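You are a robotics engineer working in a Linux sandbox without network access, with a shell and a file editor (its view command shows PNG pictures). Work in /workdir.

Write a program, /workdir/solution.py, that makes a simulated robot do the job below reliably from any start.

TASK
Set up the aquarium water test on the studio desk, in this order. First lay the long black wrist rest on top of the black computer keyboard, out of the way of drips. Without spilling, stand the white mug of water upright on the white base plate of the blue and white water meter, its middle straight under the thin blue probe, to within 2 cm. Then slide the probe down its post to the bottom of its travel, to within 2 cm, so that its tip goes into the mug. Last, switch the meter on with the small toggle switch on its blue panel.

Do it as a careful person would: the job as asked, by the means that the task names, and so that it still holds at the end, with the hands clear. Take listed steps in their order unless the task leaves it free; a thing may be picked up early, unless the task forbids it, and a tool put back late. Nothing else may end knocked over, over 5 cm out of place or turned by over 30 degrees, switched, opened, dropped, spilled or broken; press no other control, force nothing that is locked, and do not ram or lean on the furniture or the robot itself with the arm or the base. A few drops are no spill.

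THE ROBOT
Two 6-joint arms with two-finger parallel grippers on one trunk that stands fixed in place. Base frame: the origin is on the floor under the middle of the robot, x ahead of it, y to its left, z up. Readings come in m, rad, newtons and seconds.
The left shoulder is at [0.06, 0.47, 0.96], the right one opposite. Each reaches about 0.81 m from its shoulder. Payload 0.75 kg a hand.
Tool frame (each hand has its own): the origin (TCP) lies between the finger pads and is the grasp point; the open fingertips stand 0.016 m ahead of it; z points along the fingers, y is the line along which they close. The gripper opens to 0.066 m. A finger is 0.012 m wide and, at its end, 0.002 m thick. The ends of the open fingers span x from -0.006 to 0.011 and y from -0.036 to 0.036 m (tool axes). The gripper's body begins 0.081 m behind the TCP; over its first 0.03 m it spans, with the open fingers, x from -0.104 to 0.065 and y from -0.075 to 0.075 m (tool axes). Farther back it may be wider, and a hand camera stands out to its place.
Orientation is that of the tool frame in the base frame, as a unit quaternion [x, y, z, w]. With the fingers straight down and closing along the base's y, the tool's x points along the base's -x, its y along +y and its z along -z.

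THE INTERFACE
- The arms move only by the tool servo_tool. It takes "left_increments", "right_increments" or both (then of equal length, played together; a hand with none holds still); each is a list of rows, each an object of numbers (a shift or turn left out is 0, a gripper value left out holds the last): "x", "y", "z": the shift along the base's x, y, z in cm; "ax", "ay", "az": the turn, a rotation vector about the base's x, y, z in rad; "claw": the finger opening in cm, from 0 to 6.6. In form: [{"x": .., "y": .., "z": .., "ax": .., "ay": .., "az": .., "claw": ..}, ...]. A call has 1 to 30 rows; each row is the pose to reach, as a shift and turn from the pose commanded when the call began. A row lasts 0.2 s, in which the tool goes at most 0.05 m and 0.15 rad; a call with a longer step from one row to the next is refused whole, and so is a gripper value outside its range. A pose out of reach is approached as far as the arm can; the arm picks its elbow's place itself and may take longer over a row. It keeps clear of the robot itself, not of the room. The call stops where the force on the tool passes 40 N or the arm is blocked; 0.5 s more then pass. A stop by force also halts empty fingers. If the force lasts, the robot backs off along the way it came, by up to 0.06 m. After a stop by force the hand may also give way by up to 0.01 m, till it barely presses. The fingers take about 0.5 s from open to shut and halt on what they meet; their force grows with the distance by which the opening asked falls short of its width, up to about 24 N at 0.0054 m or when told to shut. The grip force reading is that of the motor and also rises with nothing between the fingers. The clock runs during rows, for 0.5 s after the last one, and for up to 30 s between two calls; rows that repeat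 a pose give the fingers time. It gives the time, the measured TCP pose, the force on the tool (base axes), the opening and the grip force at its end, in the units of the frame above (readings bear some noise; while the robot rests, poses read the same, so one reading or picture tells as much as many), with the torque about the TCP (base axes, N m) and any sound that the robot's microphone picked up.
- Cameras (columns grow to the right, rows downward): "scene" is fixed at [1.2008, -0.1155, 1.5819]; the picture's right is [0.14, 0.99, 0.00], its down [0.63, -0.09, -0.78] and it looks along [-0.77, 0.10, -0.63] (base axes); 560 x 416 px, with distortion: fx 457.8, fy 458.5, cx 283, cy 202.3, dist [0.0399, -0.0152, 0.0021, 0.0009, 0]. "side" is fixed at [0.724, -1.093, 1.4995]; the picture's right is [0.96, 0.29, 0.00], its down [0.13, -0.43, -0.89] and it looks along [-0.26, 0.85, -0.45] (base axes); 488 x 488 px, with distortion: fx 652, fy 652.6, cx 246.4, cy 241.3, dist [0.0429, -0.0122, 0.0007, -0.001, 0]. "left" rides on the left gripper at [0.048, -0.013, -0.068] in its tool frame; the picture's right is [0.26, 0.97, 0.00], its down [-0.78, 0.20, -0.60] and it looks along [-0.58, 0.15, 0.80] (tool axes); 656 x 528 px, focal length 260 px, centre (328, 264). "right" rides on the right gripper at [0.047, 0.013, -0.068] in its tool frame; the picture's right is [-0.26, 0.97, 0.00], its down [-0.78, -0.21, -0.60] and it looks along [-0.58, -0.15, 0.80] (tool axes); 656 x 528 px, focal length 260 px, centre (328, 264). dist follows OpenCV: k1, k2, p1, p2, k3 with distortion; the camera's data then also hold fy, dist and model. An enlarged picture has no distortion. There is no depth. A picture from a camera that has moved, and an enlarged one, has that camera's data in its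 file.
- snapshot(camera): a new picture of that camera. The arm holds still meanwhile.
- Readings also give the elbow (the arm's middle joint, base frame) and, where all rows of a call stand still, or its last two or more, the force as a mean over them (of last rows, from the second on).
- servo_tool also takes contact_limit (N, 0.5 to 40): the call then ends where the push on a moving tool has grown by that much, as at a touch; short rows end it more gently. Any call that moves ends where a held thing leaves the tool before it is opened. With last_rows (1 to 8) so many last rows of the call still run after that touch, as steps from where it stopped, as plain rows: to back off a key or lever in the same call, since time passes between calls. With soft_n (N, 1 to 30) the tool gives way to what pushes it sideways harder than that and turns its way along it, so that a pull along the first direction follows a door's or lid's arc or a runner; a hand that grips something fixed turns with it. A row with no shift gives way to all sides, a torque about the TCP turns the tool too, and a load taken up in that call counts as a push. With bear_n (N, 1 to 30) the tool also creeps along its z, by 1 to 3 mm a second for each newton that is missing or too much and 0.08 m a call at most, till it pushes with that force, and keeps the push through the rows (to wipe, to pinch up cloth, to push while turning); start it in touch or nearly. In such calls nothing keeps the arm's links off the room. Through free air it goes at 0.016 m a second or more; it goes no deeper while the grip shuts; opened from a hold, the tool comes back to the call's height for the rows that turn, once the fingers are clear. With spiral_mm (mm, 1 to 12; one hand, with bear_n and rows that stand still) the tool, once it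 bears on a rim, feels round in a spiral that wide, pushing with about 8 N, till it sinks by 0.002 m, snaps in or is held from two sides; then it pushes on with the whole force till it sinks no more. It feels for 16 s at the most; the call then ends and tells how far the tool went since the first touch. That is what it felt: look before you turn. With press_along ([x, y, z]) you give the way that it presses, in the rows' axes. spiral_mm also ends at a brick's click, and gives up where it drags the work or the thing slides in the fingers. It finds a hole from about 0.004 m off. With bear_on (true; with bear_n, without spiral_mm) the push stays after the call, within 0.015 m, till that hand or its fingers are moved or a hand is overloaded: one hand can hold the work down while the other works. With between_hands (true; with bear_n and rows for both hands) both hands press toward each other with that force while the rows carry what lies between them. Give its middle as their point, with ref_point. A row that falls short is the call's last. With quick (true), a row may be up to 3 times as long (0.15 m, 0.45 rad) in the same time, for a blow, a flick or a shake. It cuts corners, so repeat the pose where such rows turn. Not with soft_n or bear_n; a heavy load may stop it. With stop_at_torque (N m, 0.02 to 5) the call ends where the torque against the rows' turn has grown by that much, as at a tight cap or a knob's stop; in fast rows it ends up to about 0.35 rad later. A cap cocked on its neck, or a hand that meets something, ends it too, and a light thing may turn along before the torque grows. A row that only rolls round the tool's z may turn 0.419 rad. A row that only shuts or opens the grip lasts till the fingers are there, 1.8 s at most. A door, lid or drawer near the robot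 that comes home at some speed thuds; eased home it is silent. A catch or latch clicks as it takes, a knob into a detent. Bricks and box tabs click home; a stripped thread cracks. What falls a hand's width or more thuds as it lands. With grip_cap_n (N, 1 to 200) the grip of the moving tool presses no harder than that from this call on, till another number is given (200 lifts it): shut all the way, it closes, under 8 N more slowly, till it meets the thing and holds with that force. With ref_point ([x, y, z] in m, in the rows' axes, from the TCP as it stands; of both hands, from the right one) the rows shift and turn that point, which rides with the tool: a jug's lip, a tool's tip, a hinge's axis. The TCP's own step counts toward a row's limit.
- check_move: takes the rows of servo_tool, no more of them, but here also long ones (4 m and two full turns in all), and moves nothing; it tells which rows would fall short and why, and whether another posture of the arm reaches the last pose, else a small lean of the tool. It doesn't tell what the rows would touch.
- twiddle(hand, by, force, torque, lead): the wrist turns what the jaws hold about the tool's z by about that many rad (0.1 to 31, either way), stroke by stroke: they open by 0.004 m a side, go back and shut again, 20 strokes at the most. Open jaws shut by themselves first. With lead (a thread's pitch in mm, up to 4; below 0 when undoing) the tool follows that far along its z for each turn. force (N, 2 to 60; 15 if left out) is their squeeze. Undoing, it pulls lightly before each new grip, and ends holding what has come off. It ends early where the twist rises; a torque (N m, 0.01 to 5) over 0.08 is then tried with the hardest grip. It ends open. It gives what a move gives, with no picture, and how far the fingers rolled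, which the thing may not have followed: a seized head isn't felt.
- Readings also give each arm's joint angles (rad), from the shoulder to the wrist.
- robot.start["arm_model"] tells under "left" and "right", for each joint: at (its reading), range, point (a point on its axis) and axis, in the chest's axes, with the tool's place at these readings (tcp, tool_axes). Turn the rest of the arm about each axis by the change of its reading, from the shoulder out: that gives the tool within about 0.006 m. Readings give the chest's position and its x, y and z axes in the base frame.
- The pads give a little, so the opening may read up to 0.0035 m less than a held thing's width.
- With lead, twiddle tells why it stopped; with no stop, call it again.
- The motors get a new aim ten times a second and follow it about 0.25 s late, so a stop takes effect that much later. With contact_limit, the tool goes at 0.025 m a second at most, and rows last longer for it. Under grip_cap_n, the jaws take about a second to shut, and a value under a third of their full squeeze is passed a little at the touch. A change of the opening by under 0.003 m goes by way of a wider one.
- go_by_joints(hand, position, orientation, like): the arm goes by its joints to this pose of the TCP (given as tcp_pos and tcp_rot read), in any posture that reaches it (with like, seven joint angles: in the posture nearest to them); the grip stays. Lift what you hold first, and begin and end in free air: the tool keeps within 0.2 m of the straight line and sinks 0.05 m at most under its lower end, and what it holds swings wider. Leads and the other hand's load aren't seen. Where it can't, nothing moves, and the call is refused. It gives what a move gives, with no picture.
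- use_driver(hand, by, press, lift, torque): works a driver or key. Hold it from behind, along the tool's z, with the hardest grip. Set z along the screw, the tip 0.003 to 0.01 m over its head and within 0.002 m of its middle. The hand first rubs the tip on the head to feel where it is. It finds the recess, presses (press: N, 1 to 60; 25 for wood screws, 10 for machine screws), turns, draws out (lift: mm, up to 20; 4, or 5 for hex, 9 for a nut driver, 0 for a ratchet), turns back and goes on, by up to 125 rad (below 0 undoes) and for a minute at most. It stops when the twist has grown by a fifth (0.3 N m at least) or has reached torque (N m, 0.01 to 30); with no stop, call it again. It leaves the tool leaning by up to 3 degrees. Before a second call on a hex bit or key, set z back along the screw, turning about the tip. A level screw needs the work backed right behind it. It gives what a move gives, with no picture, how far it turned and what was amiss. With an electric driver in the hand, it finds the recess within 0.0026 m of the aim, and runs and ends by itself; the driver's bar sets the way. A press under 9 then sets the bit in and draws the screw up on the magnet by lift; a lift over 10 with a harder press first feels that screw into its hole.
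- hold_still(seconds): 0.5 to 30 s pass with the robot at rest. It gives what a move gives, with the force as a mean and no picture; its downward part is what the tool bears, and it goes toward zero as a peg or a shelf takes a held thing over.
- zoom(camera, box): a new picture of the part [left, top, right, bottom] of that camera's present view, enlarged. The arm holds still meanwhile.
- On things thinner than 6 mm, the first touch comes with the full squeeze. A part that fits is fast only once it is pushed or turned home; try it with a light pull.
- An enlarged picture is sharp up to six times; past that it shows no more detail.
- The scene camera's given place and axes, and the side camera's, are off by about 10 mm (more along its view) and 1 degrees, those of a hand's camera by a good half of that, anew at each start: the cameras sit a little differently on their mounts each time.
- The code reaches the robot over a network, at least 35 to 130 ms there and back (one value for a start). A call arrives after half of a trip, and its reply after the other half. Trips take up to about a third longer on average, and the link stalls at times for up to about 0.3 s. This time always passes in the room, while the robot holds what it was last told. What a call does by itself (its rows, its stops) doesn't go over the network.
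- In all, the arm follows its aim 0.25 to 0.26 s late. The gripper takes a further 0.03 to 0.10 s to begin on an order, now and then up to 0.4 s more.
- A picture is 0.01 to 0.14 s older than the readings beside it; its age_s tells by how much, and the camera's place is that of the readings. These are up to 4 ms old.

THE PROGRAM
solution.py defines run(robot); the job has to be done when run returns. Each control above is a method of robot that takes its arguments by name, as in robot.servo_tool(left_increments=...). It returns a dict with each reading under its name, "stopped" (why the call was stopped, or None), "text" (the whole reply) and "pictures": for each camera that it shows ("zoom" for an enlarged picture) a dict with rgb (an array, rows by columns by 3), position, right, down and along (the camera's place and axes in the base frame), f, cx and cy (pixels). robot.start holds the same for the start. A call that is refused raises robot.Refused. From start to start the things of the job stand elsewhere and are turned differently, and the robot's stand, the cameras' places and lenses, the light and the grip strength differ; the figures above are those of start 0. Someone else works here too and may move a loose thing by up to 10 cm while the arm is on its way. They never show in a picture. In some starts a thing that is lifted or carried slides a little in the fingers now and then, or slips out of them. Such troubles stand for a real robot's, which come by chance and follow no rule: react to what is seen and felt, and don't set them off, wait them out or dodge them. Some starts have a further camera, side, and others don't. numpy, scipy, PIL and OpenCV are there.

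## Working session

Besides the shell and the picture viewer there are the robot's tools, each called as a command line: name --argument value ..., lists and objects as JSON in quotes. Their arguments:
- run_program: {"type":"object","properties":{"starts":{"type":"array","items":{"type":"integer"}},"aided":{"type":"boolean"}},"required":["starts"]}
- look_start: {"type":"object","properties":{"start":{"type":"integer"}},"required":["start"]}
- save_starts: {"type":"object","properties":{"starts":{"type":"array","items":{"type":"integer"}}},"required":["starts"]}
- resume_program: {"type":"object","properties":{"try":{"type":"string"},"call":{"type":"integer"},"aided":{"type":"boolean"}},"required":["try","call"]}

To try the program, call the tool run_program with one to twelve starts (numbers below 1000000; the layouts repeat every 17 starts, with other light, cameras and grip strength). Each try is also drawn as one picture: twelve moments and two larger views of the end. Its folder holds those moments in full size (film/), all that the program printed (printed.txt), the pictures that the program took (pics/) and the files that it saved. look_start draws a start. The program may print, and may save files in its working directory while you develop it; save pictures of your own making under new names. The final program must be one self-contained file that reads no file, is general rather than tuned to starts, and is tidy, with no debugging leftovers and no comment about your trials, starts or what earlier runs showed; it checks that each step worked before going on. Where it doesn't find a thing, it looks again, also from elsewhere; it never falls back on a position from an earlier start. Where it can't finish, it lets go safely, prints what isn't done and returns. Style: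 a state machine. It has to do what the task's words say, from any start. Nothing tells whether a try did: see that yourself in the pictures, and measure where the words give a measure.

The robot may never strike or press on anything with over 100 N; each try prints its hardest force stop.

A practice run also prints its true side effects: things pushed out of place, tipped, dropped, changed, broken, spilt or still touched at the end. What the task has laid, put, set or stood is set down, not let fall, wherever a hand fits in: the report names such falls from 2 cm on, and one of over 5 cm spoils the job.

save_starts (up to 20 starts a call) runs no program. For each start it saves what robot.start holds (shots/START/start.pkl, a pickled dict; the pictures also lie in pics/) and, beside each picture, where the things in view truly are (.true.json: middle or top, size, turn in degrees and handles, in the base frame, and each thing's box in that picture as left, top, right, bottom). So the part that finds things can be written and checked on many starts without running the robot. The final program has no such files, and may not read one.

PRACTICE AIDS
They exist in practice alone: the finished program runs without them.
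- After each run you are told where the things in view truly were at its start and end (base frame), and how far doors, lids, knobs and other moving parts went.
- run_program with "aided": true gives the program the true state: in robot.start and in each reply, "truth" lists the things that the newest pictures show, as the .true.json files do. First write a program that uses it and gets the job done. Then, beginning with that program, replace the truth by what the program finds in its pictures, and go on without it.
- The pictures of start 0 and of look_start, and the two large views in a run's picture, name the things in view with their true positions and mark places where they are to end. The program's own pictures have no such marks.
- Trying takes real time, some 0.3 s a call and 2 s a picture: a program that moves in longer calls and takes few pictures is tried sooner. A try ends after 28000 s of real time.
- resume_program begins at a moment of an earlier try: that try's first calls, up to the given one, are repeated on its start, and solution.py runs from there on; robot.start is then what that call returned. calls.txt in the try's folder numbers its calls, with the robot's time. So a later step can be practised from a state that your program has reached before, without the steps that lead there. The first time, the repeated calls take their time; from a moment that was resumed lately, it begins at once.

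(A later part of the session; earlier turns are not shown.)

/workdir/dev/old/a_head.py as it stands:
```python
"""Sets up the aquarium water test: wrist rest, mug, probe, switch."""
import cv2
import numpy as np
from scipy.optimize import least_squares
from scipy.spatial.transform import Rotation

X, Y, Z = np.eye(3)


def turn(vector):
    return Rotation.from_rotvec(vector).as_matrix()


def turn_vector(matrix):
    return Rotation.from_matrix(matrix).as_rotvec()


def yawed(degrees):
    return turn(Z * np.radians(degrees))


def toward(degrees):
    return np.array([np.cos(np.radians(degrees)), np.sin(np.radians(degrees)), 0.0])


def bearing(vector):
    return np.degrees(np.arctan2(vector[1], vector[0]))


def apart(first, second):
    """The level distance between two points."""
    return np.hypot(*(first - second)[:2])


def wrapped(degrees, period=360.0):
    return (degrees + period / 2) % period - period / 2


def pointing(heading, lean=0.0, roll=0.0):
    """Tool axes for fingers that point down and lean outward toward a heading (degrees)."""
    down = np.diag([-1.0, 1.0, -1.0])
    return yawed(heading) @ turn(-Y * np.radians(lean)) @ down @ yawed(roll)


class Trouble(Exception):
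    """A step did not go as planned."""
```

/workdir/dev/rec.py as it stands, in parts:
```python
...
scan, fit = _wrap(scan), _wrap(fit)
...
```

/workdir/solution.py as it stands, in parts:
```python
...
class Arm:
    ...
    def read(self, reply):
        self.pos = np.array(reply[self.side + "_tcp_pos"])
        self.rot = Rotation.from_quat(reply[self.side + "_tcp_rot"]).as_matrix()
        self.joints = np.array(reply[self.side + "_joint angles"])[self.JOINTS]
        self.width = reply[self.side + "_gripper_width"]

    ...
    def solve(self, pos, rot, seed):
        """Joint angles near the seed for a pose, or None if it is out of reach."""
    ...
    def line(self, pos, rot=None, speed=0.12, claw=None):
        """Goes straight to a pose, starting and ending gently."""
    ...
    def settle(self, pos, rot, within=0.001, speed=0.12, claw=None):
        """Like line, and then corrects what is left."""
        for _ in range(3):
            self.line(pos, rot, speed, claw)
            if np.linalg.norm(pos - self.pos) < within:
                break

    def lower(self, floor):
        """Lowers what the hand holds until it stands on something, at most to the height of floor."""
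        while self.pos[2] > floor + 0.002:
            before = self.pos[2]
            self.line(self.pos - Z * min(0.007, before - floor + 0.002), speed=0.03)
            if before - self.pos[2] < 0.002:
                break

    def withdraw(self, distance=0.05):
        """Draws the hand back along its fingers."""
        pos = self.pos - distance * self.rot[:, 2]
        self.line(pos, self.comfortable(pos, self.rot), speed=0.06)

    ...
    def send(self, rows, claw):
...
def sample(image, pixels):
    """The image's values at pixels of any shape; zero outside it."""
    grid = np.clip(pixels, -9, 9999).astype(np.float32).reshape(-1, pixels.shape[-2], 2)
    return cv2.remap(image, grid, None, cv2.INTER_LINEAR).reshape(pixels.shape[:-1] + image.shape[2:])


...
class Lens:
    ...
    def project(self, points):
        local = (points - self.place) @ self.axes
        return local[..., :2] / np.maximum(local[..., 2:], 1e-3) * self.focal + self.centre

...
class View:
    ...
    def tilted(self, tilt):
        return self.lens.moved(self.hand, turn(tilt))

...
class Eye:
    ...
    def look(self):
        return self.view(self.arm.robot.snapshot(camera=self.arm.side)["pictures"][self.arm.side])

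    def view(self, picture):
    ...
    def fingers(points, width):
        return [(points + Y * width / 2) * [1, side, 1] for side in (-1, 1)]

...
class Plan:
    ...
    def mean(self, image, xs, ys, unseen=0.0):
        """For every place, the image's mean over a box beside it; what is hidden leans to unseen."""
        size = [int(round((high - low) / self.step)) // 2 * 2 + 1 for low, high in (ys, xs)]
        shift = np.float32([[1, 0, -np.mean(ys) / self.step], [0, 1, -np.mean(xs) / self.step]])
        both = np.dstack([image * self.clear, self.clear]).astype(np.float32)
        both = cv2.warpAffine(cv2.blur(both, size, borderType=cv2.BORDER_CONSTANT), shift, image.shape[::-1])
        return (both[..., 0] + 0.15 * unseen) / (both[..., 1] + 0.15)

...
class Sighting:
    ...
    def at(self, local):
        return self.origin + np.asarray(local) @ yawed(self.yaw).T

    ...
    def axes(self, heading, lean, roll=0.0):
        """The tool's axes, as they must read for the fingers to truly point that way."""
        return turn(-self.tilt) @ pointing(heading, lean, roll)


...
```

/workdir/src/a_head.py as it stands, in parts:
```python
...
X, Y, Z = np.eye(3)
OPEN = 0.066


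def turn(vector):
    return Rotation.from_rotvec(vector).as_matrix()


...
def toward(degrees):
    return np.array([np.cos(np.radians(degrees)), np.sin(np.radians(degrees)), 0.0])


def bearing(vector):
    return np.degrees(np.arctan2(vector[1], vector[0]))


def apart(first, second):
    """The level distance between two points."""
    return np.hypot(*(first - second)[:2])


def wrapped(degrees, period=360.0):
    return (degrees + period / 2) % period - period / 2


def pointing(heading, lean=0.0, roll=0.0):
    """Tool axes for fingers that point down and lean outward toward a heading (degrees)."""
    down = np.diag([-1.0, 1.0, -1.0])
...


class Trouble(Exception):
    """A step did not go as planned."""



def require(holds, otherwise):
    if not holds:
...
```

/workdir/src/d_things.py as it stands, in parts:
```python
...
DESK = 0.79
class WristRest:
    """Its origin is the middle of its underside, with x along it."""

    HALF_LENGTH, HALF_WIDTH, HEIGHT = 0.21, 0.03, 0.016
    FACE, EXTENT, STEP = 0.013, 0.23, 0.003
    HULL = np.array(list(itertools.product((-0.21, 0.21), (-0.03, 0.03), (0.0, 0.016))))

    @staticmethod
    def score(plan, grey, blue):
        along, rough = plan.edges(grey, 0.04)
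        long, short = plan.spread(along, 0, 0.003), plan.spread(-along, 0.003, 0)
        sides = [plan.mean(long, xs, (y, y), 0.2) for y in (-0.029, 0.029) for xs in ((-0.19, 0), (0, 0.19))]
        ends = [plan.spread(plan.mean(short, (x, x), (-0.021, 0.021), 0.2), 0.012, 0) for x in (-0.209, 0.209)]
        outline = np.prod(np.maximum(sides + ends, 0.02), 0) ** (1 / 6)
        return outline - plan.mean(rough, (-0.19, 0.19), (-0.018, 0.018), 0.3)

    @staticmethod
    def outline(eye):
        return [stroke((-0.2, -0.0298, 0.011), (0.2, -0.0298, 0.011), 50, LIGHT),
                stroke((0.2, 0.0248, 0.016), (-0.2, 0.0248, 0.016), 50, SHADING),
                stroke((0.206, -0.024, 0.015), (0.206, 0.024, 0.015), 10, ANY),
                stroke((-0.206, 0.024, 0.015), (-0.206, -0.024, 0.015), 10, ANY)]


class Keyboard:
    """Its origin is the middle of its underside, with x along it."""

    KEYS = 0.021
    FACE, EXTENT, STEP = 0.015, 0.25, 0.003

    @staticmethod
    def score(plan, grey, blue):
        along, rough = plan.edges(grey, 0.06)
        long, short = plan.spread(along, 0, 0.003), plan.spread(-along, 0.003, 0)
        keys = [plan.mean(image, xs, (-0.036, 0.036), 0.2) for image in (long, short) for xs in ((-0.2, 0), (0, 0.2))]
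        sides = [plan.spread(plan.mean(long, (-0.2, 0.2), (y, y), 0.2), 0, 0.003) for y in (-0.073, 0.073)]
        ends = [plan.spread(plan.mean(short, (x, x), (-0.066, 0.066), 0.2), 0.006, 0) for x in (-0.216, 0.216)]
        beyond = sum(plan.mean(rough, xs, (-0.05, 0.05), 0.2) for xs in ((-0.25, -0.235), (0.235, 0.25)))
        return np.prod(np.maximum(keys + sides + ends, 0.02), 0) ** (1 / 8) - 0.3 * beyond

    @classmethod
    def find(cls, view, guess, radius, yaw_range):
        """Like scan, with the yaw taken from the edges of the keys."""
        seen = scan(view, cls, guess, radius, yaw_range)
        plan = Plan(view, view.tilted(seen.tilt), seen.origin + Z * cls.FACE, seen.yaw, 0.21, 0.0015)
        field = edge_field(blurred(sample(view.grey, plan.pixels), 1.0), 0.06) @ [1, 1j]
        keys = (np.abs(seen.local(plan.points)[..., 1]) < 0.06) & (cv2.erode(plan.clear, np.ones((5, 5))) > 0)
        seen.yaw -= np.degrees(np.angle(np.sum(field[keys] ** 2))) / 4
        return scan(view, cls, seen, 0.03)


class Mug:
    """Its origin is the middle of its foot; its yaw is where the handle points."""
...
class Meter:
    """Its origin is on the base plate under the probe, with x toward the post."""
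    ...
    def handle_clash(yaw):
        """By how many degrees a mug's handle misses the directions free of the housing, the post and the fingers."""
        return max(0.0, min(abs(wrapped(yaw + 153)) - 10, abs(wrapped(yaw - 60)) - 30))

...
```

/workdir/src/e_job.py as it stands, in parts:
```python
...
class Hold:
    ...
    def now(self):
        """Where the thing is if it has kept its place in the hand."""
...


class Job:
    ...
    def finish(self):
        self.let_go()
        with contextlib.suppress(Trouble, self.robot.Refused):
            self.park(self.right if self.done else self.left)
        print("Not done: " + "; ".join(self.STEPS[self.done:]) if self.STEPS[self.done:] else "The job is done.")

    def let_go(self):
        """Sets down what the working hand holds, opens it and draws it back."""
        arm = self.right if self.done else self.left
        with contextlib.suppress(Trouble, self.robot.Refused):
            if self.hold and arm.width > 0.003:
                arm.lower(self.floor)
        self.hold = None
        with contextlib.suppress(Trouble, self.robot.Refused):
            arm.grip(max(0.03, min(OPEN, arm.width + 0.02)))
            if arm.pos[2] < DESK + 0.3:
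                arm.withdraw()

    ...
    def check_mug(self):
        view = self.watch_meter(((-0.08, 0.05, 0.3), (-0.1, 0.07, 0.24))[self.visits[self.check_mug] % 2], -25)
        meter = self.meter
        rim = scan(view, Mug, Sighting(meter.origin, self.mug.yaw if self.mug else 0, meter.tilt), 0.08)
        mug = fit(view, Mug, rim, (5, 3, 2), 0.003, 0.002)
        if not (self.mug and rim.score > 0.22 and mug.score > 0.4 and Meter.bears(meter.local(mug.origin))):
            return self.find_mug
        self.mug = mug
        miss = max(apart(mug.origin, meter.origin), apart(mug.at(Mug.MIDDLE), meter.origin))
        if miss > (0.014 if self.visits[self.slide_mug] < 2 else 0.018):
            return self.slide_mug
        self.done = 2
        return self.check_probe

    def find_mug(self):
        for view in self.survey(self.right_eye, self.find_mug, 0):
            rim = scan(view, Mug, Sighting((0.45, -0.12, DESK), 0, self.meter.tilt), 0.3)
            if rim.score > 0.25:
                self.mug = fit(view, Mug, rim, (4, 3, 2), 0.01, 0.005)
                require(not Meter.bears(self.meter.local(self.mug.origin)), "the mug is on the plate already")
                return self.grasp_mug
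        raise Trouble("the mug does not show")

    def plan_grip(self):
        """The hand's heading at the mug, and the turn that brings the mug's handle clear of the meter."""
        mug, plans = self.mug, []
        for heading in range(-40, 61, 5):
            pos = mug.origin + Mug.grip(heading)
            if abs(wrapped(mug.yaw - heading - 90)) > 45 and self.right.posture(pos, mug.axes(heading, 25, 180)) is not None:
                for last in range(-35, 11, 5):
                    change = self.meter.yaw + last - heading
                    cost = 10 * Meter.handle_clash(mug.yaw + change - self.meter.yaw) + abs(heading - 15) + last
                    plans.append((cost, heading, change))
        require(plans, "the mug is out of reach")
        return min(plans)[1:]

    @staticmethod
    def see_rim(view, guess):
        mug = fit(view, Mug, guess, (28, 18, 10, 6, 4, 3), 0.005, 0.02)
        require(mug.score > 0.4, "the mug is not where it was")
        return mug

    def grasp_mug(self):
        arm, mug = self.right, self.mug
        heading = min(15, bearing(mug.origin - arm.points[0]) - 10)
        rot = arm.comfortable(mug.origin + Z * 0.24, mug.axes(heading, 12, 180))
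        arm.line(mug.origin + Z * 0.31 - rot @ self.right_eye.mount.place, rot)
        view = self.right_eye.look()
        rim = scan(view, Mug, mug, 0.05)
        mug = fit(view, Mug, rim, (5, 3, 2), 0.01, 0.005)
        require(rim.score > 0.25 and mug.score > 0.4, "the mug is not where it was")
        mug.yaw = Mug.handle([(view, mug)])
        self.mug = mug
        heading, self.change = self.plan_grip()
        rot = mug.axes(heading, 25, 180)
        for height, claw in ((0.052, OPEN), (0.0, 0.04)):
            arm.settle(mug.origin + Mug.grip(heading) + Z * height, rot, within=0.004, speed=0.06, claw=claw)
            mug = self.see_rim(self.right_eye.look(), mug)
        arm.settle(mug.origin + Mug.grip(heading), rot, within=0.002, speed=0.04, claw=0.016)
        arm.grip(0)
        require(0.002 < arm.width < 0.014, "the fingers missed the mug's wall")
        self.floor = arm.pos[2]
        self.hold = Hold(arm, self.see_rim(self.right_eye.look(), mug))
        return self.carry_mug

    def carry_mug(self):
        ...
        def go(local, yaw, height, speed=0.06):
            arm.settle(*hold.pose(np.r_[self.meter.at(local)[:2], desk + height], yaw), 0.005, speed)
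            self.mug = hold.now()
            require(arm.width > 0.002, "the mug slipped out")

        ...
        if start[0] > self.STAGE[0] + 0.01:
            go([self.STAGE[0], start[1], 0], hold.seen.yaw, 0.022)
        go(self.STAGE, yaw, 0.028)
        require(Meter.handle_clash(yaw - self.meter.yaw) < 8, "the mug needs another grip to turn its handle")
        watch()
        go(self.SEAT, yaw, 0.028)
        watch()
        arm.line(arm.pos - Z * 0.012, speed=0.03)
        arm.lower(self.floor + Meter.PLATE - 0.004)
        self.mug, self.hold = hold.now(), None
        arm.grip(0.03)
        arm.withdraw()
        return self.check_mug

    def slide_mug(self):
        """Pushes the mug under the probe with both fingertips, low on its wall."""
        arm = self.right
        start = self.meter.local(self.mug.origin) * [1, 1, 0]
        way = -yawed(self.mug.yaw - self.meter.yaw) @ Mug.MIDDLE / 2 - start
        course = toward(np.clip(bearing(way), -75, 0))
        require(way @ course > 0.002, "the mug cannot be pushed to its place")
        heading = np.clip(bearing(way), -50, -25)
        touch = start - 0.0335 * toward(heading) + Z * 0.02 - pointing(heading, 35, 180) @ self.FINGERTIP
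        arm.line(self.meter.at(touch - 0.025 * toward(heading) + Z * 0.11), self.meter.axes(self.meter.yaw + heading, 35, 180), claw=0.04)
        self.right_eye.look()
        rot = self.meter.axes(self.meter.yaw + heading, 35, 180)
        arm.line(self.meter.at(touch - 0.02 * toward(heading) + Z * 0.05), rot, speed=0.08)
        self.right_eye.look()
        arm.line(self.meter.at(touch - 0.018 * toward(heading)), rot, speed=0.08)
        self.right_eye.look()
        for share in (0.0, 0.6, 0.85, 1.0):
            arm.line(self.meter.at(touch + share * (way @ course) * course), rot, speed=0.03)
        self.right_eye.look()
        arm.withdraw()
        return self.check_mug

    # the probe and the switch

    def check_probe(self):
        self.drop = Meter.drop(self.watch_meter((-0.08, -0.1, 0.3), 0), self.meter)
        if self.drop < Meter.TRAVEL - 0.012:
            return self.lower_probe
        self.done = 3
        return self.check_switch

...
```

View /workdir/dev/m1.png

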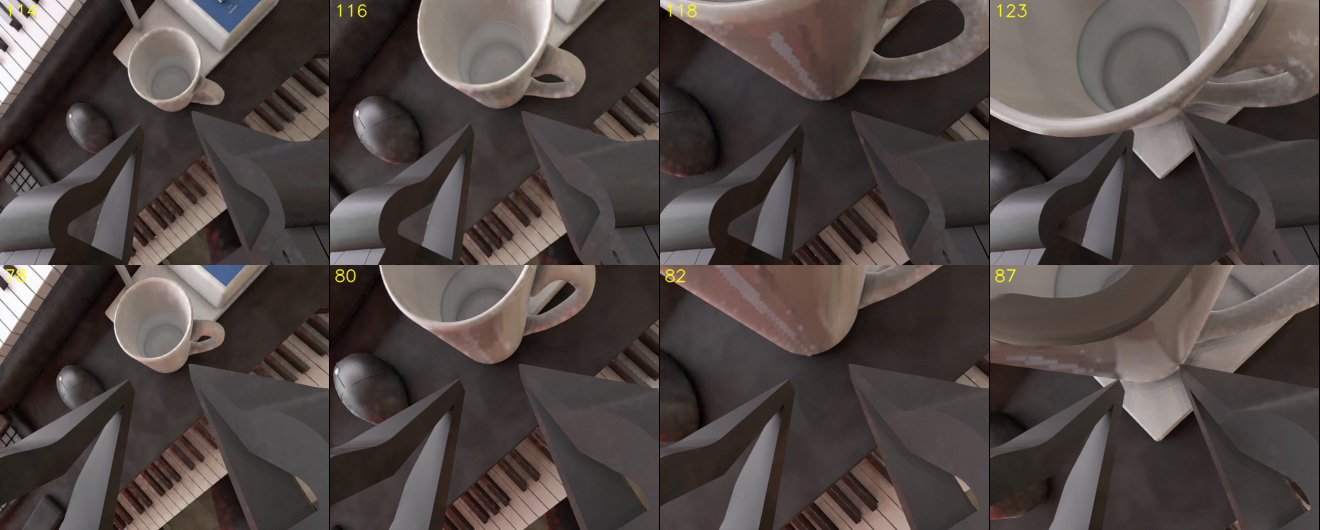

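```bash
cd /workdir && python - <<'EOF'
def edit(p):
    global s,path
    path=p;s=open(p).read()
def rep(a,b):
    global s
    assert s.count(a)==1,(s.count(a),a);s=s.replace(a,b);open(path,'w').write(s)
def block(a,b,new):
    global s
    i=s.index(a);j=s.index(b,i);s=s[:i]+new+s[j:];open(path,'w').write(s)
edit('src/d_things.py')
block('''    @classmethod
    def handle(cls''','''    @classmethod
    def grip(''','''    @staticmethod
    def handle(view, mug):
        """Where the handle points in a view from straight above, by its two sides and its end."""
        yaws = np.arange(-180.0, 180.0, 2.0)
        turns = turn(Z * np.radians(-yaws)[:, None])

        def grey(start, end):
            points = mug.origin + np.linspace((*start, 0.075), (*end, 0.075), 8) @ turns
            return sample(view.grey, view.tilted(mug.tilt).project(points))

        sides = [grey((0.047, inner), (0.067, inner)) - grey((0.047, outer), (0.067, outer))
                 for inner, outer in ((0.0055, 0.0098), (-0.0055, -0.0098))]
        steps = np.array([*sides, grey((0.0675, -0.005), (0.0675, 0.005)) - grey((0.0735, -0.005), (0.0735, 0.005))])
        edges = (steps / (np.abs(steps) + 0.15)).mean(2)
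        darker = np.median(grey((0.036, 0), (0.038, 0))) - grey((0.047, 0), (0.067, 0)).mean(1)
        score = np.maximum(edges, -edges / 2).prod(0) ** (1 / 3) - np.maximum(darker - 0.5, 0) / 2
        return yaws[score.argmax()]

''')
block('''        """By how many degrees a mug's handle misses''','''
    @classmethod
    def drop''','''        """By how many degrees a mug's handle misses the directions free of the housing and the fingers."""
        return max(0.0, min(abs(wrapped(yaw + 153)) - 10, abs(wrapped(yaw - 5)) - 35))
''')
edit('src/e_job.py')
rep("Mug.handle([(view, mug)])","Mug.handle(view, mug)")
block('''        with contextlib.suppress(Trouble, self.robot.Refused):
            if self.hold and''','''            if arm.pos[2] < DESK + 0.3:''','''        with contextlib.suppress(Trouble, self.robot.Refused):
            if self.hold:
                arm.grip(0)
                if arm.width > EMPTY:
                    arm.lower(self.floor)
        self.hold = None
        with contextlib.suppress(Trouble, self.robot.Refused):
            if arm.width > EMPTY:
                arm.grip(np.clip(arm.width + 0.02, 0.03, OPEN))
''')
block('''        self.mug = mug
        miss = max(''','''    def find_mug''','''        self.mug = mug
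        miss = apart(mug.origin, meter.origin)
        if max(miss, apart(mug.at(Mug.MIDDLE), meter.origin)) > 0.014 and self.visits[self.slide_mug] < 4:
            if np.linalg.norm(self.plan_push()[1]) > 0.003:
                return self.slide_mug
        if miss > 0.05:
            return self.grasp_mug
        require(miss < 0.019, "the mug cannot be pushed under the probe")
        self.done = 2
        return self.check_probe

''')
block('''        mug, plans = self.mug, []''','''        require(plans''','''        arm, mug, plans = self.right, self.mug, []
        for heading in range(-40, 61, 5):
            joints = arm.solve(mug.origin + Mug.grip(heading), mug.axes(heading, 25, 180), arm.joints)
            if abs(wrapped(mug.yaw - heading - 90)) > 45 and joints is not None and abs(joints[5]) < 2.9:
                for last in range(-35, 11, 5):
                    change = self.meter.yaw + last - heading
                    cost = 10 * Meter.handle_clash(mug.yaw + change - self.meter.yaw) + abs(heading - 15) + last
                    plans.append((cost, heading, change))
''')
rep('''        require(0.002 < arm.width < 0.014, "the fingers missed the mug's wall")
        self.floor = arm.pos[2]
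''','''        require(EMPTY < arm.width < 0.014, "the fingers missed the mug's wall")
        self.floor = arm.pos[2] - Meter.PLATE
''')
rep('require(arm.width > 0.002, "the mug slipped out")','require(arm.width > EMPTY, "the mug slipped out")')
rep("arm.lower(self.floor + Meter.PLATE - 0.004)","arm.lower(self.floor)")
block('    def slide_mug','    # the probe and the switch','''    def plan_push(self):
        """The hand's heading behind the mug, and the shift toward the probe that two fingertips can give it."""
        mug = self.mug
        way = (self.meter.origin - mug.at(Mug.MIDDLE / 2)) * [1, 1, 0]
        wanted = wrapped(bearing(way) - self.meter.yaw)
        course = toward(self.meter.yaw + np.clip(wanted, -75, 0))
        return self.meter.yaw + np.clip(wanted, -50, -25), course * max(0.0, way @ course)

    def slide_mug(self):
        """Pushes the mug under the probe with both fingertips, low on its wall."""
        arm, mug = self.right, self.mug
        heading, shift = self.plan_push()
        rot, back = self.meter.axes(heading, 35, 180), -toward(heading)
        touch = 0.0335 * back + Z * 0.02 - pointing(heading, 35, 180) @ self.FINGERTIP
        for height in (0.11, 0.06):
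            arm.line(mug.origin + touch + 0.022 * back + Z * height, rot, claw=0.04)
            mug = self.see_rim(self.right_eye.look(), mug, 0.004)
        arm.line(mug.origin + touch + 0.018 * back, rot, speed=0.08)
        for share in (0.0, 0.6, 0.85, 1.0):
            arm.line(mug.origin + touch + share * shift, rot, speed=0.03)
        arm.withdraw()
        return self.check_mug

''')
rep('''    def see_rim(view, guess):
        mug = fit(view, Mug, guess, (28, 18, 10, 6, 4, 3), 0.005, 0.02)''','''    def see_rim(view, guess, height_spread=0.02):
        mug = fit(view, Mug, guess, (28, 18, 10, 6, 4, 3), 0.005, height_spread)''')
edit('src/a_head.py')
rep("OPEN = 0.066\n","OPEN, EMPTY = 0.066, 0.002\n")
rep('''planned."""


''','''planned."""

''')
EOF
cat > dev/exp_mug.py <<'EOF'


_Job = Job
class Job(_Job):
    """dev: skips the wrist rest, lets the mug fall on the way to the plate, stops after the mug"""
    def find_rest(self):
        self.done = 1; self.rng = np.random.default_rng(int(abs(self.right.pos[0]) * 1e6) + int(abs(self.right.pos[1]) * 1e4))
        arm = self.right; settle = arm.settle; self.drops = 0
        def hooked(pos, rot, *a, **k):
            if self.hold and self.drops < 1 and apart(self.hold.now().origin, self.meter.at(self.STAGE)) < .015 and apart(pos, arm.pos) > .05:
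                self.drops += 1; f = self.rng.uniform(0.25, 0.75); print('drop at', round(f, 2))
                arm.line(arm.pos + f * (pos - arm.pos), rot, 0.06); self.mug = self.hold.now()
                arm.send([{"x": 0.0}] * 2, 0.014); arm.grip(0); print('width', arm.width); raise Trouble('dropped')
            return settle(pos, rot, *a, **k)
        arm.settle = hooked
        return self.find_meter
    def check_probe(self): return None
EOF
cat src/*.py dev/exp_mug.py dev/rec.py > solution.py; python -c "import solution"
```

```text
(no output)
```

run_program --starts '[24,18,31,37,40]' --aided true

```text
start 24: the program ran to its end; ended at 240 s after 149 calls; force stops 0; side effects: none; picture: runs/014_start24/film.png
truly, at the start (base frame, m): wrist rest middle [0.451, 0.251, 0.798], turned -81.0 degrees; computer keyboard middle [0.625, 0.272, 0.801], turned -89.0 degrees; mug middle [0.423, -0.211, 0.837], turned -90.0 degrees; water meter sample stand top [0.57, -0.296, 0.802], turned -90.0 degrees; water meter probe middle [0.598, -0.296, 1.03], slid to 0.0011 (shut 0.0, open 0.103); water meter power switch middle [0.55, -0.386, 0.854], turned to -0.0 degrees (shut 0.0, open 50.0); stage piano f sharp one key middle [0.377, 0.465, 0.736], turned to -0.0 degrees (shut 0.0, open 3.0); stage piano g sharp one key middle [0.377, 0.438, 0.736], turned to -0.0 degrees (shut 0.0, open 3.0); stage piano d sharp one key middle [0.377, 0.507, 0.736], turned to -0.0 degrees (shut 0.0, open 3.0); stage piano f one key middle [0.34, 0.476, 0.728], turned to -0.0 degrees (shut 0.0, open 3.0); stage piano g one key middle [0.339, 0.451, 0.728], turned to -0.0 degrees (shut 0.0, open 3.0); stage piano e one key middle [0.341, 0.495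, 0.728], turned to -0.0 degrees (shut 0.0, open 3.0); stage piano a sharp one key middle [0.377, 0.412, 0.736], turned to -0.0 degrees (shut 0.0, open 3.0); stage piano a one key middle [0.339, 0.426, 0.728], turned to -0.0 degrees (shut 0.0, open 3.0); stage piano c sharp one key middle [0.377, 0.535, 0.736], turned to -0.0 degrees (shut 0.0, open 3.0); stage piano d one key middle [0.342, 0.521, 0.728], turned to -0.0 degrees (shut 0.0, open 3.0)
truly, at the end (base frame, m): wrist rest middle [0.451, 0.251, 0.798], turned -81.0 degrees; computer keyboard middle [0.625, 0.272, 0.801], turned -89.0 degrees; mug middle [0.472, -0.246, 0.84], turned -143.0 degrees; water meter sample stand top [0.57, -0.296, 0.802], turned -90.0 degrees; water meter probe middle [0.598, -0.296, 1.03], slid to 0.0012 (shut 0.0, open 0.103); water meter power switch middle [0.55, -0.386, 0.854], turned to -0.0 degrees (shut 0.0, open 50.0); stage piano d sharp five key middle [0.377, -0.154, 0.736], turned to -0.0 degrees (shut 0.0, open 3.0); stage piano c sharp five key middle [0.377, -0.126, 0.736], turned to -0.0 degrees (shut 0.0, open 3.0); stage piano f sharp five key middle [0.377, -0.196, 0.736], turned to -0.0 degrees (shut 0.0, open 3.0); stage piano d five key middle [0.342, -0.14, 0.728], turned to -0.0 degrees (shut 0.0, open 3.0); stage piano e five key middle [0.341, -0.166, 0.728], turned to -0.0 degrees (shut 0.0, open 3.0); stage piano f five key middle [0.34, -0.185, 0.728], turned to -0.0 degrees (shut 0.0, open 3.0); stage piano c five key middle [0.341, -0.114, 0.728], turned to -0.0 degrees (shut 0.0, open 3.0); stage piano a sharp four key middle [0.377, -0.084, 0.736], turned to -0.0 degrees (shut 0.0, open 3.0); stage piano b four key middle [0.34, -0.095, 0.728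], turned to -0.0 degrees (shut 0.0, open 3.0); stage piano g sharp five key middle [0.377, -0.222, 0.736], turned to -0.0 degrees (shut 0.0, open 3.0)
truly, parts that move: water meter probe slides from 0 (shut) to 103 (open) mm: 1.1 at the start, 1.1 to 1.2 on the way, 1.2 at the end; water meter power switch turns from 0 (shut) to 50 (open) degrees: -0 at the start, -0 to -0 on the way, -0 at the end; stage piano f sharp one key turns from 0 (shut) to 3 (open) degrees: -0 at the start, -0 to -0 on the way, -0 at the end; stage piano g sharp one key turns from 0 (shut) to 3 (open) degrees: -0 at the start, -0 to -0 on the way, -0 at the end; stage piano d sharp one key turns from 0 (shut) to 3 (open) degrees: -0 at the start, -0 to -0 on the way, -0 at the end; stage piano f one key turns from 0 (shut) to 3 (open) degrees: -0 at the start, -0 to -0 on the way, -0 at the end; stage piano g one key turns from 0 (shut) to 3 (open) degrees: -0 at the start, -0 to -0 on the way, -0 at the end; stage piano e one key turns from 0 (shut) to 3 (open) degrees: -0 at the start, -0 to -0 on the way, -0 at the end
drop at 0.48
width 0.0051
carry_mug: dropped
grasp_mug: the mug is not where it was
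grasp_mug: the mug is not where it was
grasp_mug: the mug is not where it was
grasp_mug: the mug is not where it was
grasp_mug: the mug is not where it was
grasp_mug: the mug is not where it was
grasp_mug: the mug is not where it was
Not done: standing the mug under the probe; lowering the probe; switching the meter on

start 18: the program ran to its end; ended at 244 s after 148 calls; force stops 0; side effects: none; picture: runs/014_start18/film.png
truly, at the start (base frame, m): wrist rest middle [0.43, 0.35, 0.798], turned -93.0 degrees; computer keyboard middle [0.575, 0.372, 0.801], turned -89.0 degrees; mug middle [0.376, -0.199, 0.837], turned -90.0 degrees; water meter sample stand top [0.52, -0.196, 0.802], turned -90.0 degrees; water meter probe middle [0.548, -0.196, 1.03], slid to 0.0011 (shut 0.0, open 0.103); water meter power switch middle [0.5, -0.286, 0.854], turned to -0.0 degrees (shut 0.0, open 50.0); water meter read button middle [0.505, -0.333, 0.845], slid to -0.0 (shut 0.0, open 0.002); computer keyboard space bar key middle [0.519, 0.446, 0.806], slid to -0.0 (shut 0.0, open 0.002); stage piano c sharp two key middle [0.327, 0.47, 0.736], turned to -0.0 degrees (shut 0.0, open 3.0); stage piano d sharp two key middle [0.327, 0.442, 0.736], turned to -0.0 degrees (shut 0.0, open 3.0); stage piano a sharp one key middle [0.327, 0.512, 0.736], turned to -0.0 degrees (shut 0.0, open 3.0); stage piano c sharp six key middle [0.327, -0.191, 0.736], turned to -0.0 degrees (shut 0.0, open 3.0); stage piano d sharp six key middle [0.327, -0.219, 0.736], turned to -0.0 degrees (shut 0.0, open 3.0); stage piano f sharp two key middle [0.327, 0.4, 0.736], turned to -0.0 degrees (shut 0.0, open 3.0); stage piano g sharp one key middle [0.327, 0.538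, 0.736], turned to -0.0 degrees (shut 0.0, open 3.0); stage piano d two key middle [0.292, 0.456, 0.728], turned to -0.0 degrees (shut 0.0, open 3.0)
truly, at the end (base frame, m): wrist rest middle [0.43, 0.35, 0.798], turned -93.0 degrees; computer keyboard middle [0.575, 0.372, 0.801], turned -89.0 degrees; mug middle [0.415, -0.149, 0.841], turned -132.0 degrees; water meter sample stand top [0.52, -0.196, 0.802], turned -90.0 degrees; water meter probe middle [0.548, -0.196, 1.03], slid to 0.0012 (shut 0.0, open 0.103); water meter power switch middle [0.5, -0.286, 0.854], turned to -0.0 degrees (shut 0.0, open 50.0); water meter read button middle [0.505, -0.333, 0.845], slid to -0.0 (shut 0.0, open 0.002); stage piano a sharp five key middle [0.327, -0.149, 0.736], turned to -0.0 degrees (shut 0.0, open 3.0); stage piano g sharp five key middle [0.327, -0.122, 0.736], turned to -0.0 degrees (shut 0.0, open 3.0); stage piano c sharp six key middle [0.327, -0.191, 0.736], turned to -0.0 degrees (shut 0.0, open 3.0); stage piano f sharp five key middle [0.327, -0.096, 0.736], turned to -0.0 degrees (shut 0.0, open 3.0); stage piano d sharp six key middle [0.327, -0.219, 0.736], turned to -0.0 degrees (shut 0.0, open 3.0); stage piano b five key middle [0.29, -0.16, 0.728], turned to -0.0 degrees (shut 0.0, open 3.0); stage piano a five key middle [0.289, -0.135, 0.728], turned to -0.0 degrees (shut 0.0, open 3.0); stage piano c six key middle [0.291, -0.179, 0.728], turned to -0.0 degrees (shut 0.0, open 3.0); stage piano g five key middle [0.289, -0.11, 0.728], turned to -0.0 degrees (shut 0.0, open 3.0)
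truly, parts that move: water meter probe slides from 0 (shut) to 103 (open) mm: 1.1 at the start, 1.1 to 1.2 on the way, 1.2 at the end; water meter power switch turns from 0 (shut) to 50 (open) degrees: -0 at the start, -0 to -0 on the way, -0 at the end; water meter read button slides from 0 (shut) to 2 (open) mm: -0 at the start, -0 to -0 on the way, -0 at the end; computer keyboard space bar key slides from 0 (shut) to 2 (open) mm: -0 at the start, -0 to -0 on the way, -0 at the end; stage piano c sharp two key turns from 0 (shut) to 3 (open) degrees: -0 at the start, -0 to -0 on the way, -0 at the end; stage piano d sharp two key turns from 0 (shut) to 3 (open) degrees: -0 at the start, -0 to -0 on the way, -0 at the end; stage piano a sharp one key turns from 0 (shut) to 3 (open) degrees: -0 at the start, -0 to -0 on the way, -0 at the end; stage piano c sharp six key turns from 0 (shut) to 3 (open) degrees: -0 at the start, -0 to -0 on the way, -0 at the end
drop at 0.3
width 0.0051
carry_mug: dropped
grasp_mug: the mug is not where it was
grasp_mug: the mug is not where it was
grasp_mug: the mug is not where it was
grasp_mug: the mug is not where it was
grasp_mug: the mug is not where it was
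grasp_mug: the mug is not where it was
grasp_mug: the mug is not where it was
Not done: standing the mug under the probe; lowering the probe; switching the meter on

start 31: the program ran to its end; ended at 250 s after 158 calls; force stops 0; side effects: none; picture: runs/014_start31/film.png
truly, at the start (base frame, m): wrist rest middle [0.406, 0.217, 0.798], turned 88.0 degrees; computer keyboard middle [0.551, 0.246, 0.801], turned 94.0 degrees; mug middle [0.389, -0.244, 0.837], turned -90.0 degrees; water meter sample stand top [0.52, -0.296, 0.802], turned -90.0 degrees; water meter probe middle [0.548, -0.296, 1.03], slid to 0.0011 (shut 0.0, open 0.103); water meter power switch middle [0.499, -0.386, 0.854], turned to -0.0 degrees (shut 0.0, open 50.0); water meter read button middle [0.505, -0.433, 0.845], slid to -0.0 (shut 0.0, open 0.002); water meter middle [0.535, -0.351, 0.931], turned -90.0 degrees; stage piano f sharp one key middle [0.327, 0.465, 0.736], turned to -0.0 degrees (shut 0.0, open 3.0); stage piano g sharp one key middle [0.327, 0.438, 0.736], turned to -0.0 degrees (shut 0.0, open 3.0); stage piano d sharp one key middle [0.327, 0.507, 0.736], turned to -0.0 degrees (shut 0.0, open 3.0); stage piano f sharp six key middle [0.327, -0.361, 0.736], turned to -0.0 degrees (shut 0.0, open 3.0); stage piano g sharp six key middle [0.327, -0.388, 0.736], turned to -0.0 degrees (shut 0.0, open 3.0); stage piano a sharp one key middle [0.327, 0.412, 0.736], turned to -0.0 degrees (shut 0.0, open 3.0); stage piano d sharp six key middle [0.327, -0.319, 0.736], turned to -0.0 degrees (shut 0.0, open 3.0); stage piano c sharp one key middle [0.327, 0.535, 0.736], turned to -0.0 degrees (shut 0.0, open 3.0)
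truly, at the end (base frame, m): wrist rest middle [0.406, 0.217, 0.798], turned 88.0 degrees; computer keyboard middle [0.551, 0.246, 0.801], turned 94.0 degrees; mug middle [0.423, -0.249, 0.841], turned -138.0 degrees; water meter sample stand top [0.52, -0.296, 0.802], turned -90.0 degrees; water meter probe middle [0.548, -0.296, 1.03], slid to 0.0012 (shut 0.0, open 0.103); water meter power switch middle [0.499, -0.386, 0.854], turned to -0.0 degrees (shut 0.0, open 50.0); stage piano d sharp five key middle [0.327, -0.154, 0.736], turned to -0.0 degrees (shut 0.0, open 3.0); stage piano c sharp five key middle [0.327, -0.126, 0.736], turned to -0.0 degrees (shut 0.0, open 3.0); stage piano f sharp five key middle [0.327, -0.196, 0.736], turned to -0.0 degrees (shut 0.0, open 3.0); stage piano a sharp four key middle [0.327, -0.084, 0.736], turned to -0.0 degrees (shut 0.0, open 3.0); stage piano d five key middle [0.292, -0.14, 0.728], turned to -0.0 degrees (shut 0.0, open 3.0); stage piano e five key middle [0.291, -0.166, 0.728], turned to -0.0 degrees (shut 0.0, open 3.0); stage piano g sharp five key middle [0.327, -0.223, 0.736], turned to -0.0 degrees (shut 0.0, open 3.0); stage piano c five key middle [0.291, -0.114, 0.728], turned to -0.0 degrees (shut 0.0, open 3.0); stage piano f five key middle [0.29, -0.185, 0.728], turned to -0.0 degrees (shut 0.0, open 3.0); stage piano b four key middle [0.29, -0.095, 0.728], turned to -0.0 degrees (shut 0.0, open 3.0)
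truly, parts that move: water meter probe slides from 0 (shut) to 103 (open) mm: 1.1 at the start, 1.1 to 1.2 on the way, 1.2 at the end; water meter power switch turns from 0 (shut) to 50 (open) degrees: -0 at the start, -0 to -0 on the way, -0 at the end; water meter read button slides from 0 (shut) to 2 (open) mm: -0 at the start, -0 to -0 on the way, -0 at the end; stage piano f sharp one key turns from 0 (shut) to 3 (open) degrees: -0 at the start, -0 to -0 on the way, -0 at the end; stage piano g sharp one key turns from 0 (shut) to 3 (open) degrees: -0 at the start, -0 to -0 on the way, -0 at the end; stage piano d sharp one key turns from 0 (shut) to 3 (open) degrees: -0 at the start, -0 to -0 on the way, -0 at the end; stage piano f sharp six key turns from 0 (shut) to 3 (open) degrees: -0 at the start, -0 to -0 on the way, -0 at the end; stage piano g sharp six key turns from 0 (shut) to 3 (open) degrees: -0 at the start, -0 to -0 on the way, -0 at the end
drop at 0.49
width 0.0056
carry_mug: dropped
grasp_mug: the mug is not where it was
grasp_mug: the mug is not where it was
grasp_mug: the mug is not where it was
grasp_mug: the mug is not where it was
grasp_mug: the mug is not where it was
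grasp_mug: the mug is not where it was
grasp_mug: the mug is not where it was
Not done: standing the mug under the probe; lowering the probe; switching the meter on

start 37: the program ran to its end; ended at 231 s after 140 calls; force stops 0; side effects: mug tipped; spilled 149 ml or g; something was spilt; picture: runs/014_start37/film.png
truly, at the start (base frame, m): wrist rest middle [0.427, 0.393, 0.798], turned 96.0 degrees; computer keyboard middle [0.575, 0.372, 0.801], turned -89.0 degrees; mug middle [0.381, -0.006, 0.837], turned -90.0 degrees; water meter sample stand top [0.52, -0.196, 0.802], turned -90.0 degrees; water meter probe middle [0.548, -0.196, 1.03], slid to 0.0011 (shut 0.0, open 0.103); water meter power switch middle [0.499, -0.286, 0.854], turned to -0.0 degrees (shut 0.0, open 50.0); water meter read button middle [0.505, -0.333, 0.845], slid to -0.0 (shut 0.0, open 0.002); stage piano c sharp six key middle [0.327, -0.191, 0.736], turned to -0.0 degrees (shut 0.0, open 3.0); stage piano a sharp five key middle [0.327, -0.149, 0.736], turned to -0.0 degrees (shut 0.0, open 3.0); stage piano d sharp six key middle [0.327, -0.219, 0.736], turned to -0.0 degrees (shut 0.0, open 3.0); stage piano d sharp four key middle [0.327, 0.111, 0.736], turned to -0.0 degrees (shut 0.0, open 3.0); stage piano f sharp four key middle [0.327, 0.069, 0.736], turned to -0.0 degrees (shut 0.0, open 3.0); stage piano g sharp five key middle [0.327, -0.123, 0.736], turned to -0.0 degrees (shut 0.0, open 3.0); water meter middle [0.535, -0.251, 0.931], turned -90.0 degrees; stage piano c sharp four key middle [0.327, 0.139, 0.736], turned to -0.0 degrees (shut 0.0, open 3.0); stage piano g sharp four key middle [0.327, 0.043, 0.736], turned to -0.0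 degrees (shut 0.0, open 3.0)
truly, at the end (base frame, m): wrist rest middle [0.427, 0.393, 0.798], turned 96.0 degrees; computer keyboard middle [0.575, 0.372, 0.801], turned -89.0 degrees; mug middle [0.392, -0.172, 0.821], turned -71.0 degrees; water meter sample stand top [0.52, -0.196, 0.802], turned -90.0 degrees; water meter probe middle [0.548, -0.196, 1.03], slid to 0.0012 (shut 0.0, open 0.103); water meter power switch middle [0.499, -0.286, 0.854], turned to -0.0 degrees (shut 0.0, open 50.0); stage piano a sharp five key middle [0.327, -0.149, 0.736], turned to -0.0 degrees (shut 0.0, open 3.0); stage piano g sharp five key middle [0.327, -0.123, 0.736], turned to -0.0 degrees (shut 0.0, open 3.0); stage piano c sharp six key middle [0.327, -0.191, 0.736], turned to -0.0 degrees (shut 0.0, open 3.0); stage piano f sharp five key middle [0.327, -0.096, 0.736], turned to -0.0 degrees (shut 0.0, open 3.0); water meter read button middle [0.505, -0.333, 0.845], slid to -0.0 (shut 0.0, open 0.002); stage piano a five key middle [0.289, -0.135, 0.728], turned to -0.0 degrees (shut 0.0, open 3.0); stage piano d sharp six key middle [0.327, -0.219, 0.736], turned to -0.0 degrees (shut 0.0, open 3.0); stage piano b five key middle [0.29, -0.16, 0.728], turned to -0.0 degrees (shut 0.0, open 3.0); stage piano g five key middle [0.289, -0.11, 0.728], turned to -0.0 degrees (shut 0.0, open 3.0); stage piano c six key middle [0.291, -0.179, 0.728], turned to -0.0 degrees (shut 0.0, open 3.0)
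truly, parts that move: water meter probe slides from 0 (shut) to 103 (open) mm: 1.1 at the start, 1.1 to 1.2 on the way, 1.2 at the end; water meter power switch turns from 0 (shut) to 50 (open) degrees: -0 at the start, -0 to -0 on the way, -0 at the end; water meter read button slides from 0 (shut) to 2 (open) mm: -0 at the start, -0 to -0 on the way, -0 at the end; stage piano c sharp six key turns from 0 (shut) to 3 (open) degrees: -0 at the start, -0 to -0 on the way, -0 at the end; stage piano a sharp five key turns from 0 (shut) to 3 (open) degrees: -0 at the start, -0 to -0 on the way, -0 at the end; stage piano d sharp six key turns from 0 (shut) to 3 (open) degrees: -0 at the start, -0 to -0 on the way, -0 at the end; stage piano d sharp four key turns from 0 (shut) to 3 (open) degrees: -0 at the start, -0 to -0 on the way, -0 at the end; stage piano f sharp four key turns from 0 (shut) to 3 (open) degrees: -0 at the start, -0 to -0 on the way, -0 at the end
drop at 0.54
width 0.0041
carry_mug: dropped
grasp_mug: the mug is not where it was
find_mug: the mug does not show
find_mug: the mug does not show
find_mug: the mug does not show
grasp_mug: the mug is not where it was
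grasp_mug: the mug is not where it was
find_mug: the mug does not show
Not done: standing the mug under the probe; lowering the probe; switching the meter on

start 40: the program ran to its end; ended at 80 s after 46 calls; force stops 0; side effects: none; picture: runs/014_start40/film.png
truly, at the start (base frame, m): wrist rest middle [0.356, 0.399, 0.798], turned 95.0 degrees; computer keyboard middle [0.536, 0.406, 0.801], turned 87.0 degrees; mug middle [0.395, -0.159, 0.837], turned -90.0 degrees; water meter sample stand top [0.52, -0.246, 0.802], turned -90.0 degrees; water meter probe middle [0.548, -0.246, 1.03], slid to 0.0011 (shut 0.0, open 0.103); water meter power switch middle [0.5, -0.336, 0.854], turned to -0.0 degrees (shut 0.0, open 50.0); water meter read button middle [0.505, -0.383, 0.845], slid to -0.0 (shut 0.0, open 0.002); stage piano a sharp one key middle [0.327, 0.462, 0.736], turned to -0.0 degrees (shut 0.0, open 3.0); stage piano g sharp one key middle [0.327, 0.488, 0.736], turned to -0.0 degrees (shut 0.0, open 3.0); stage piano f sharp one key middle [0.327, 0.515, 0.736], turned to -0.0 degrees (shut 0.0, open 3.0); stage piano c sharp two key middle [0.327, 0.42, 0.736], turned to -0.0 degrees (shut 0.0, open 3.0); stage piano g sharp five key middle [0.327, -0.172, 0.736], turned to -0.0 degrees (shut 0.0, open 3.0); stage piano a sharp five key middle [0.327, -0.199, 0.736], turned to -0.0 degrees (shut 0.0, open 3.0); stage piano f sharp five key middle [0.327, -0.146, 0.736], turned to -0.0 degrees (shut 0.0, open 3.0); stage piano a one key middle [0.289, 0.476, 0.728], turned to -0.0 degrees (shut 0.0, open 3.0); stage piano d sharp two key middle [0.327, 0.392, 0.736], turned to -0.0 degrees (shut 0.0, open 3.0)
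truly, at the end (base frame, m): wrist rest middle [0.356, 0.399, 0.798], turned 95.0 degrees; computer keyboard middle [0.536, 0.406, 0.801], turned 87.0 degrees; mug middle [0.51, -0.254, 0.849], turned -139.0 degrees; water meter sample stand top [0.52, -0.246, 0.802], turned -90.0 degrees; water meter probe middle [0.548, -0.246, 1.03], slid to 0.0013 (shut 0.0, open 0.103); water meter power switch middle [0.5, -0.336, 0.854], turned to -0.0 degrees (shut 0.0, open 50.0); computer mouse middle [0.55, -0.045, 0.811], turned -98.0 degrees; water meter read button middle [0.505, -0.383, 0.845], slid to -0.0 (shut 0.0, open 0.002); water meter middle [0.535, -0.301, 0.931], turned -90.0 degrees; stage piano g sharp five key middle [0.327, -0.172, 0.736], turned to -0.0 degrees (shut 0.0, open 3.0); stage piano f sharp five key middle [0.327, -0.146, 0.736], turned to -0.0 degrees (shut 0.0, open 3.0); stage piano a sharp five key middle [0.327, -0.199, 0.736], turned to -0.0 degrees (shut 0.0, open 3.0); stage piano d sharp five key middle [0.327, -0.104, 0.736], turned to -0.0 degrees (shut 0.0, open 3.0); stage piano c sharp six key middle [0.327, -0.241, 0.736], turned to -0.0 degrees (shut 0.0, open 3.0); stage piano c sharp five key middle [0.327, -0.076, 0.736], turned to -0.0 degrees (shut 0.0, open 3.0); stage piano d sharp six key middle [0.327, -0.269, 0.736], turned to -0.0 degrees (shut 0.0, open 3.0)
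truly, parts that move: water meter probe slides from 0 (shut) to 103 (open) mm: 1.1 at the start, 1.1 to 1.3 on the way, 1.3 at the end; water meter power switch turns from 0 (shut) to 50 (open) degrees: -0 at the start, -0 to -0 on the way, -0 at the end; water meter read button slides from 0 (shut) to 2 (open) mm: -0 at the start, -0 to -0 on the way, -0 at the end; stage piano a sharp one key turns from 0 (shut) to 3 (open) degrees: -0 at the start, -0 to -0 on the way, -0 at the end; stage piano g sharp one key turns from 0 (shut) to 3 (open) degrees: -0 at the start, -0 to -0 on the way, -0 at the end; stage piano f sharp one key turns from 0 (shut) to 3 (open) degrees: -0 at the start, -0 to -0 on the way, -0 at the end; stage piano c sharp two key turns from 0 (shut) to 3 (open) degrees: -0 at the start, -0 to -0 on the way, -0 at the end; stage piano g sharp five key turns from 0 (shut) to 3 (open) degrees: -0 at the start, -0 to -0 on the way, -0 at the end
drop at 0.71
width 0.0035
carry_mug: dropped
```

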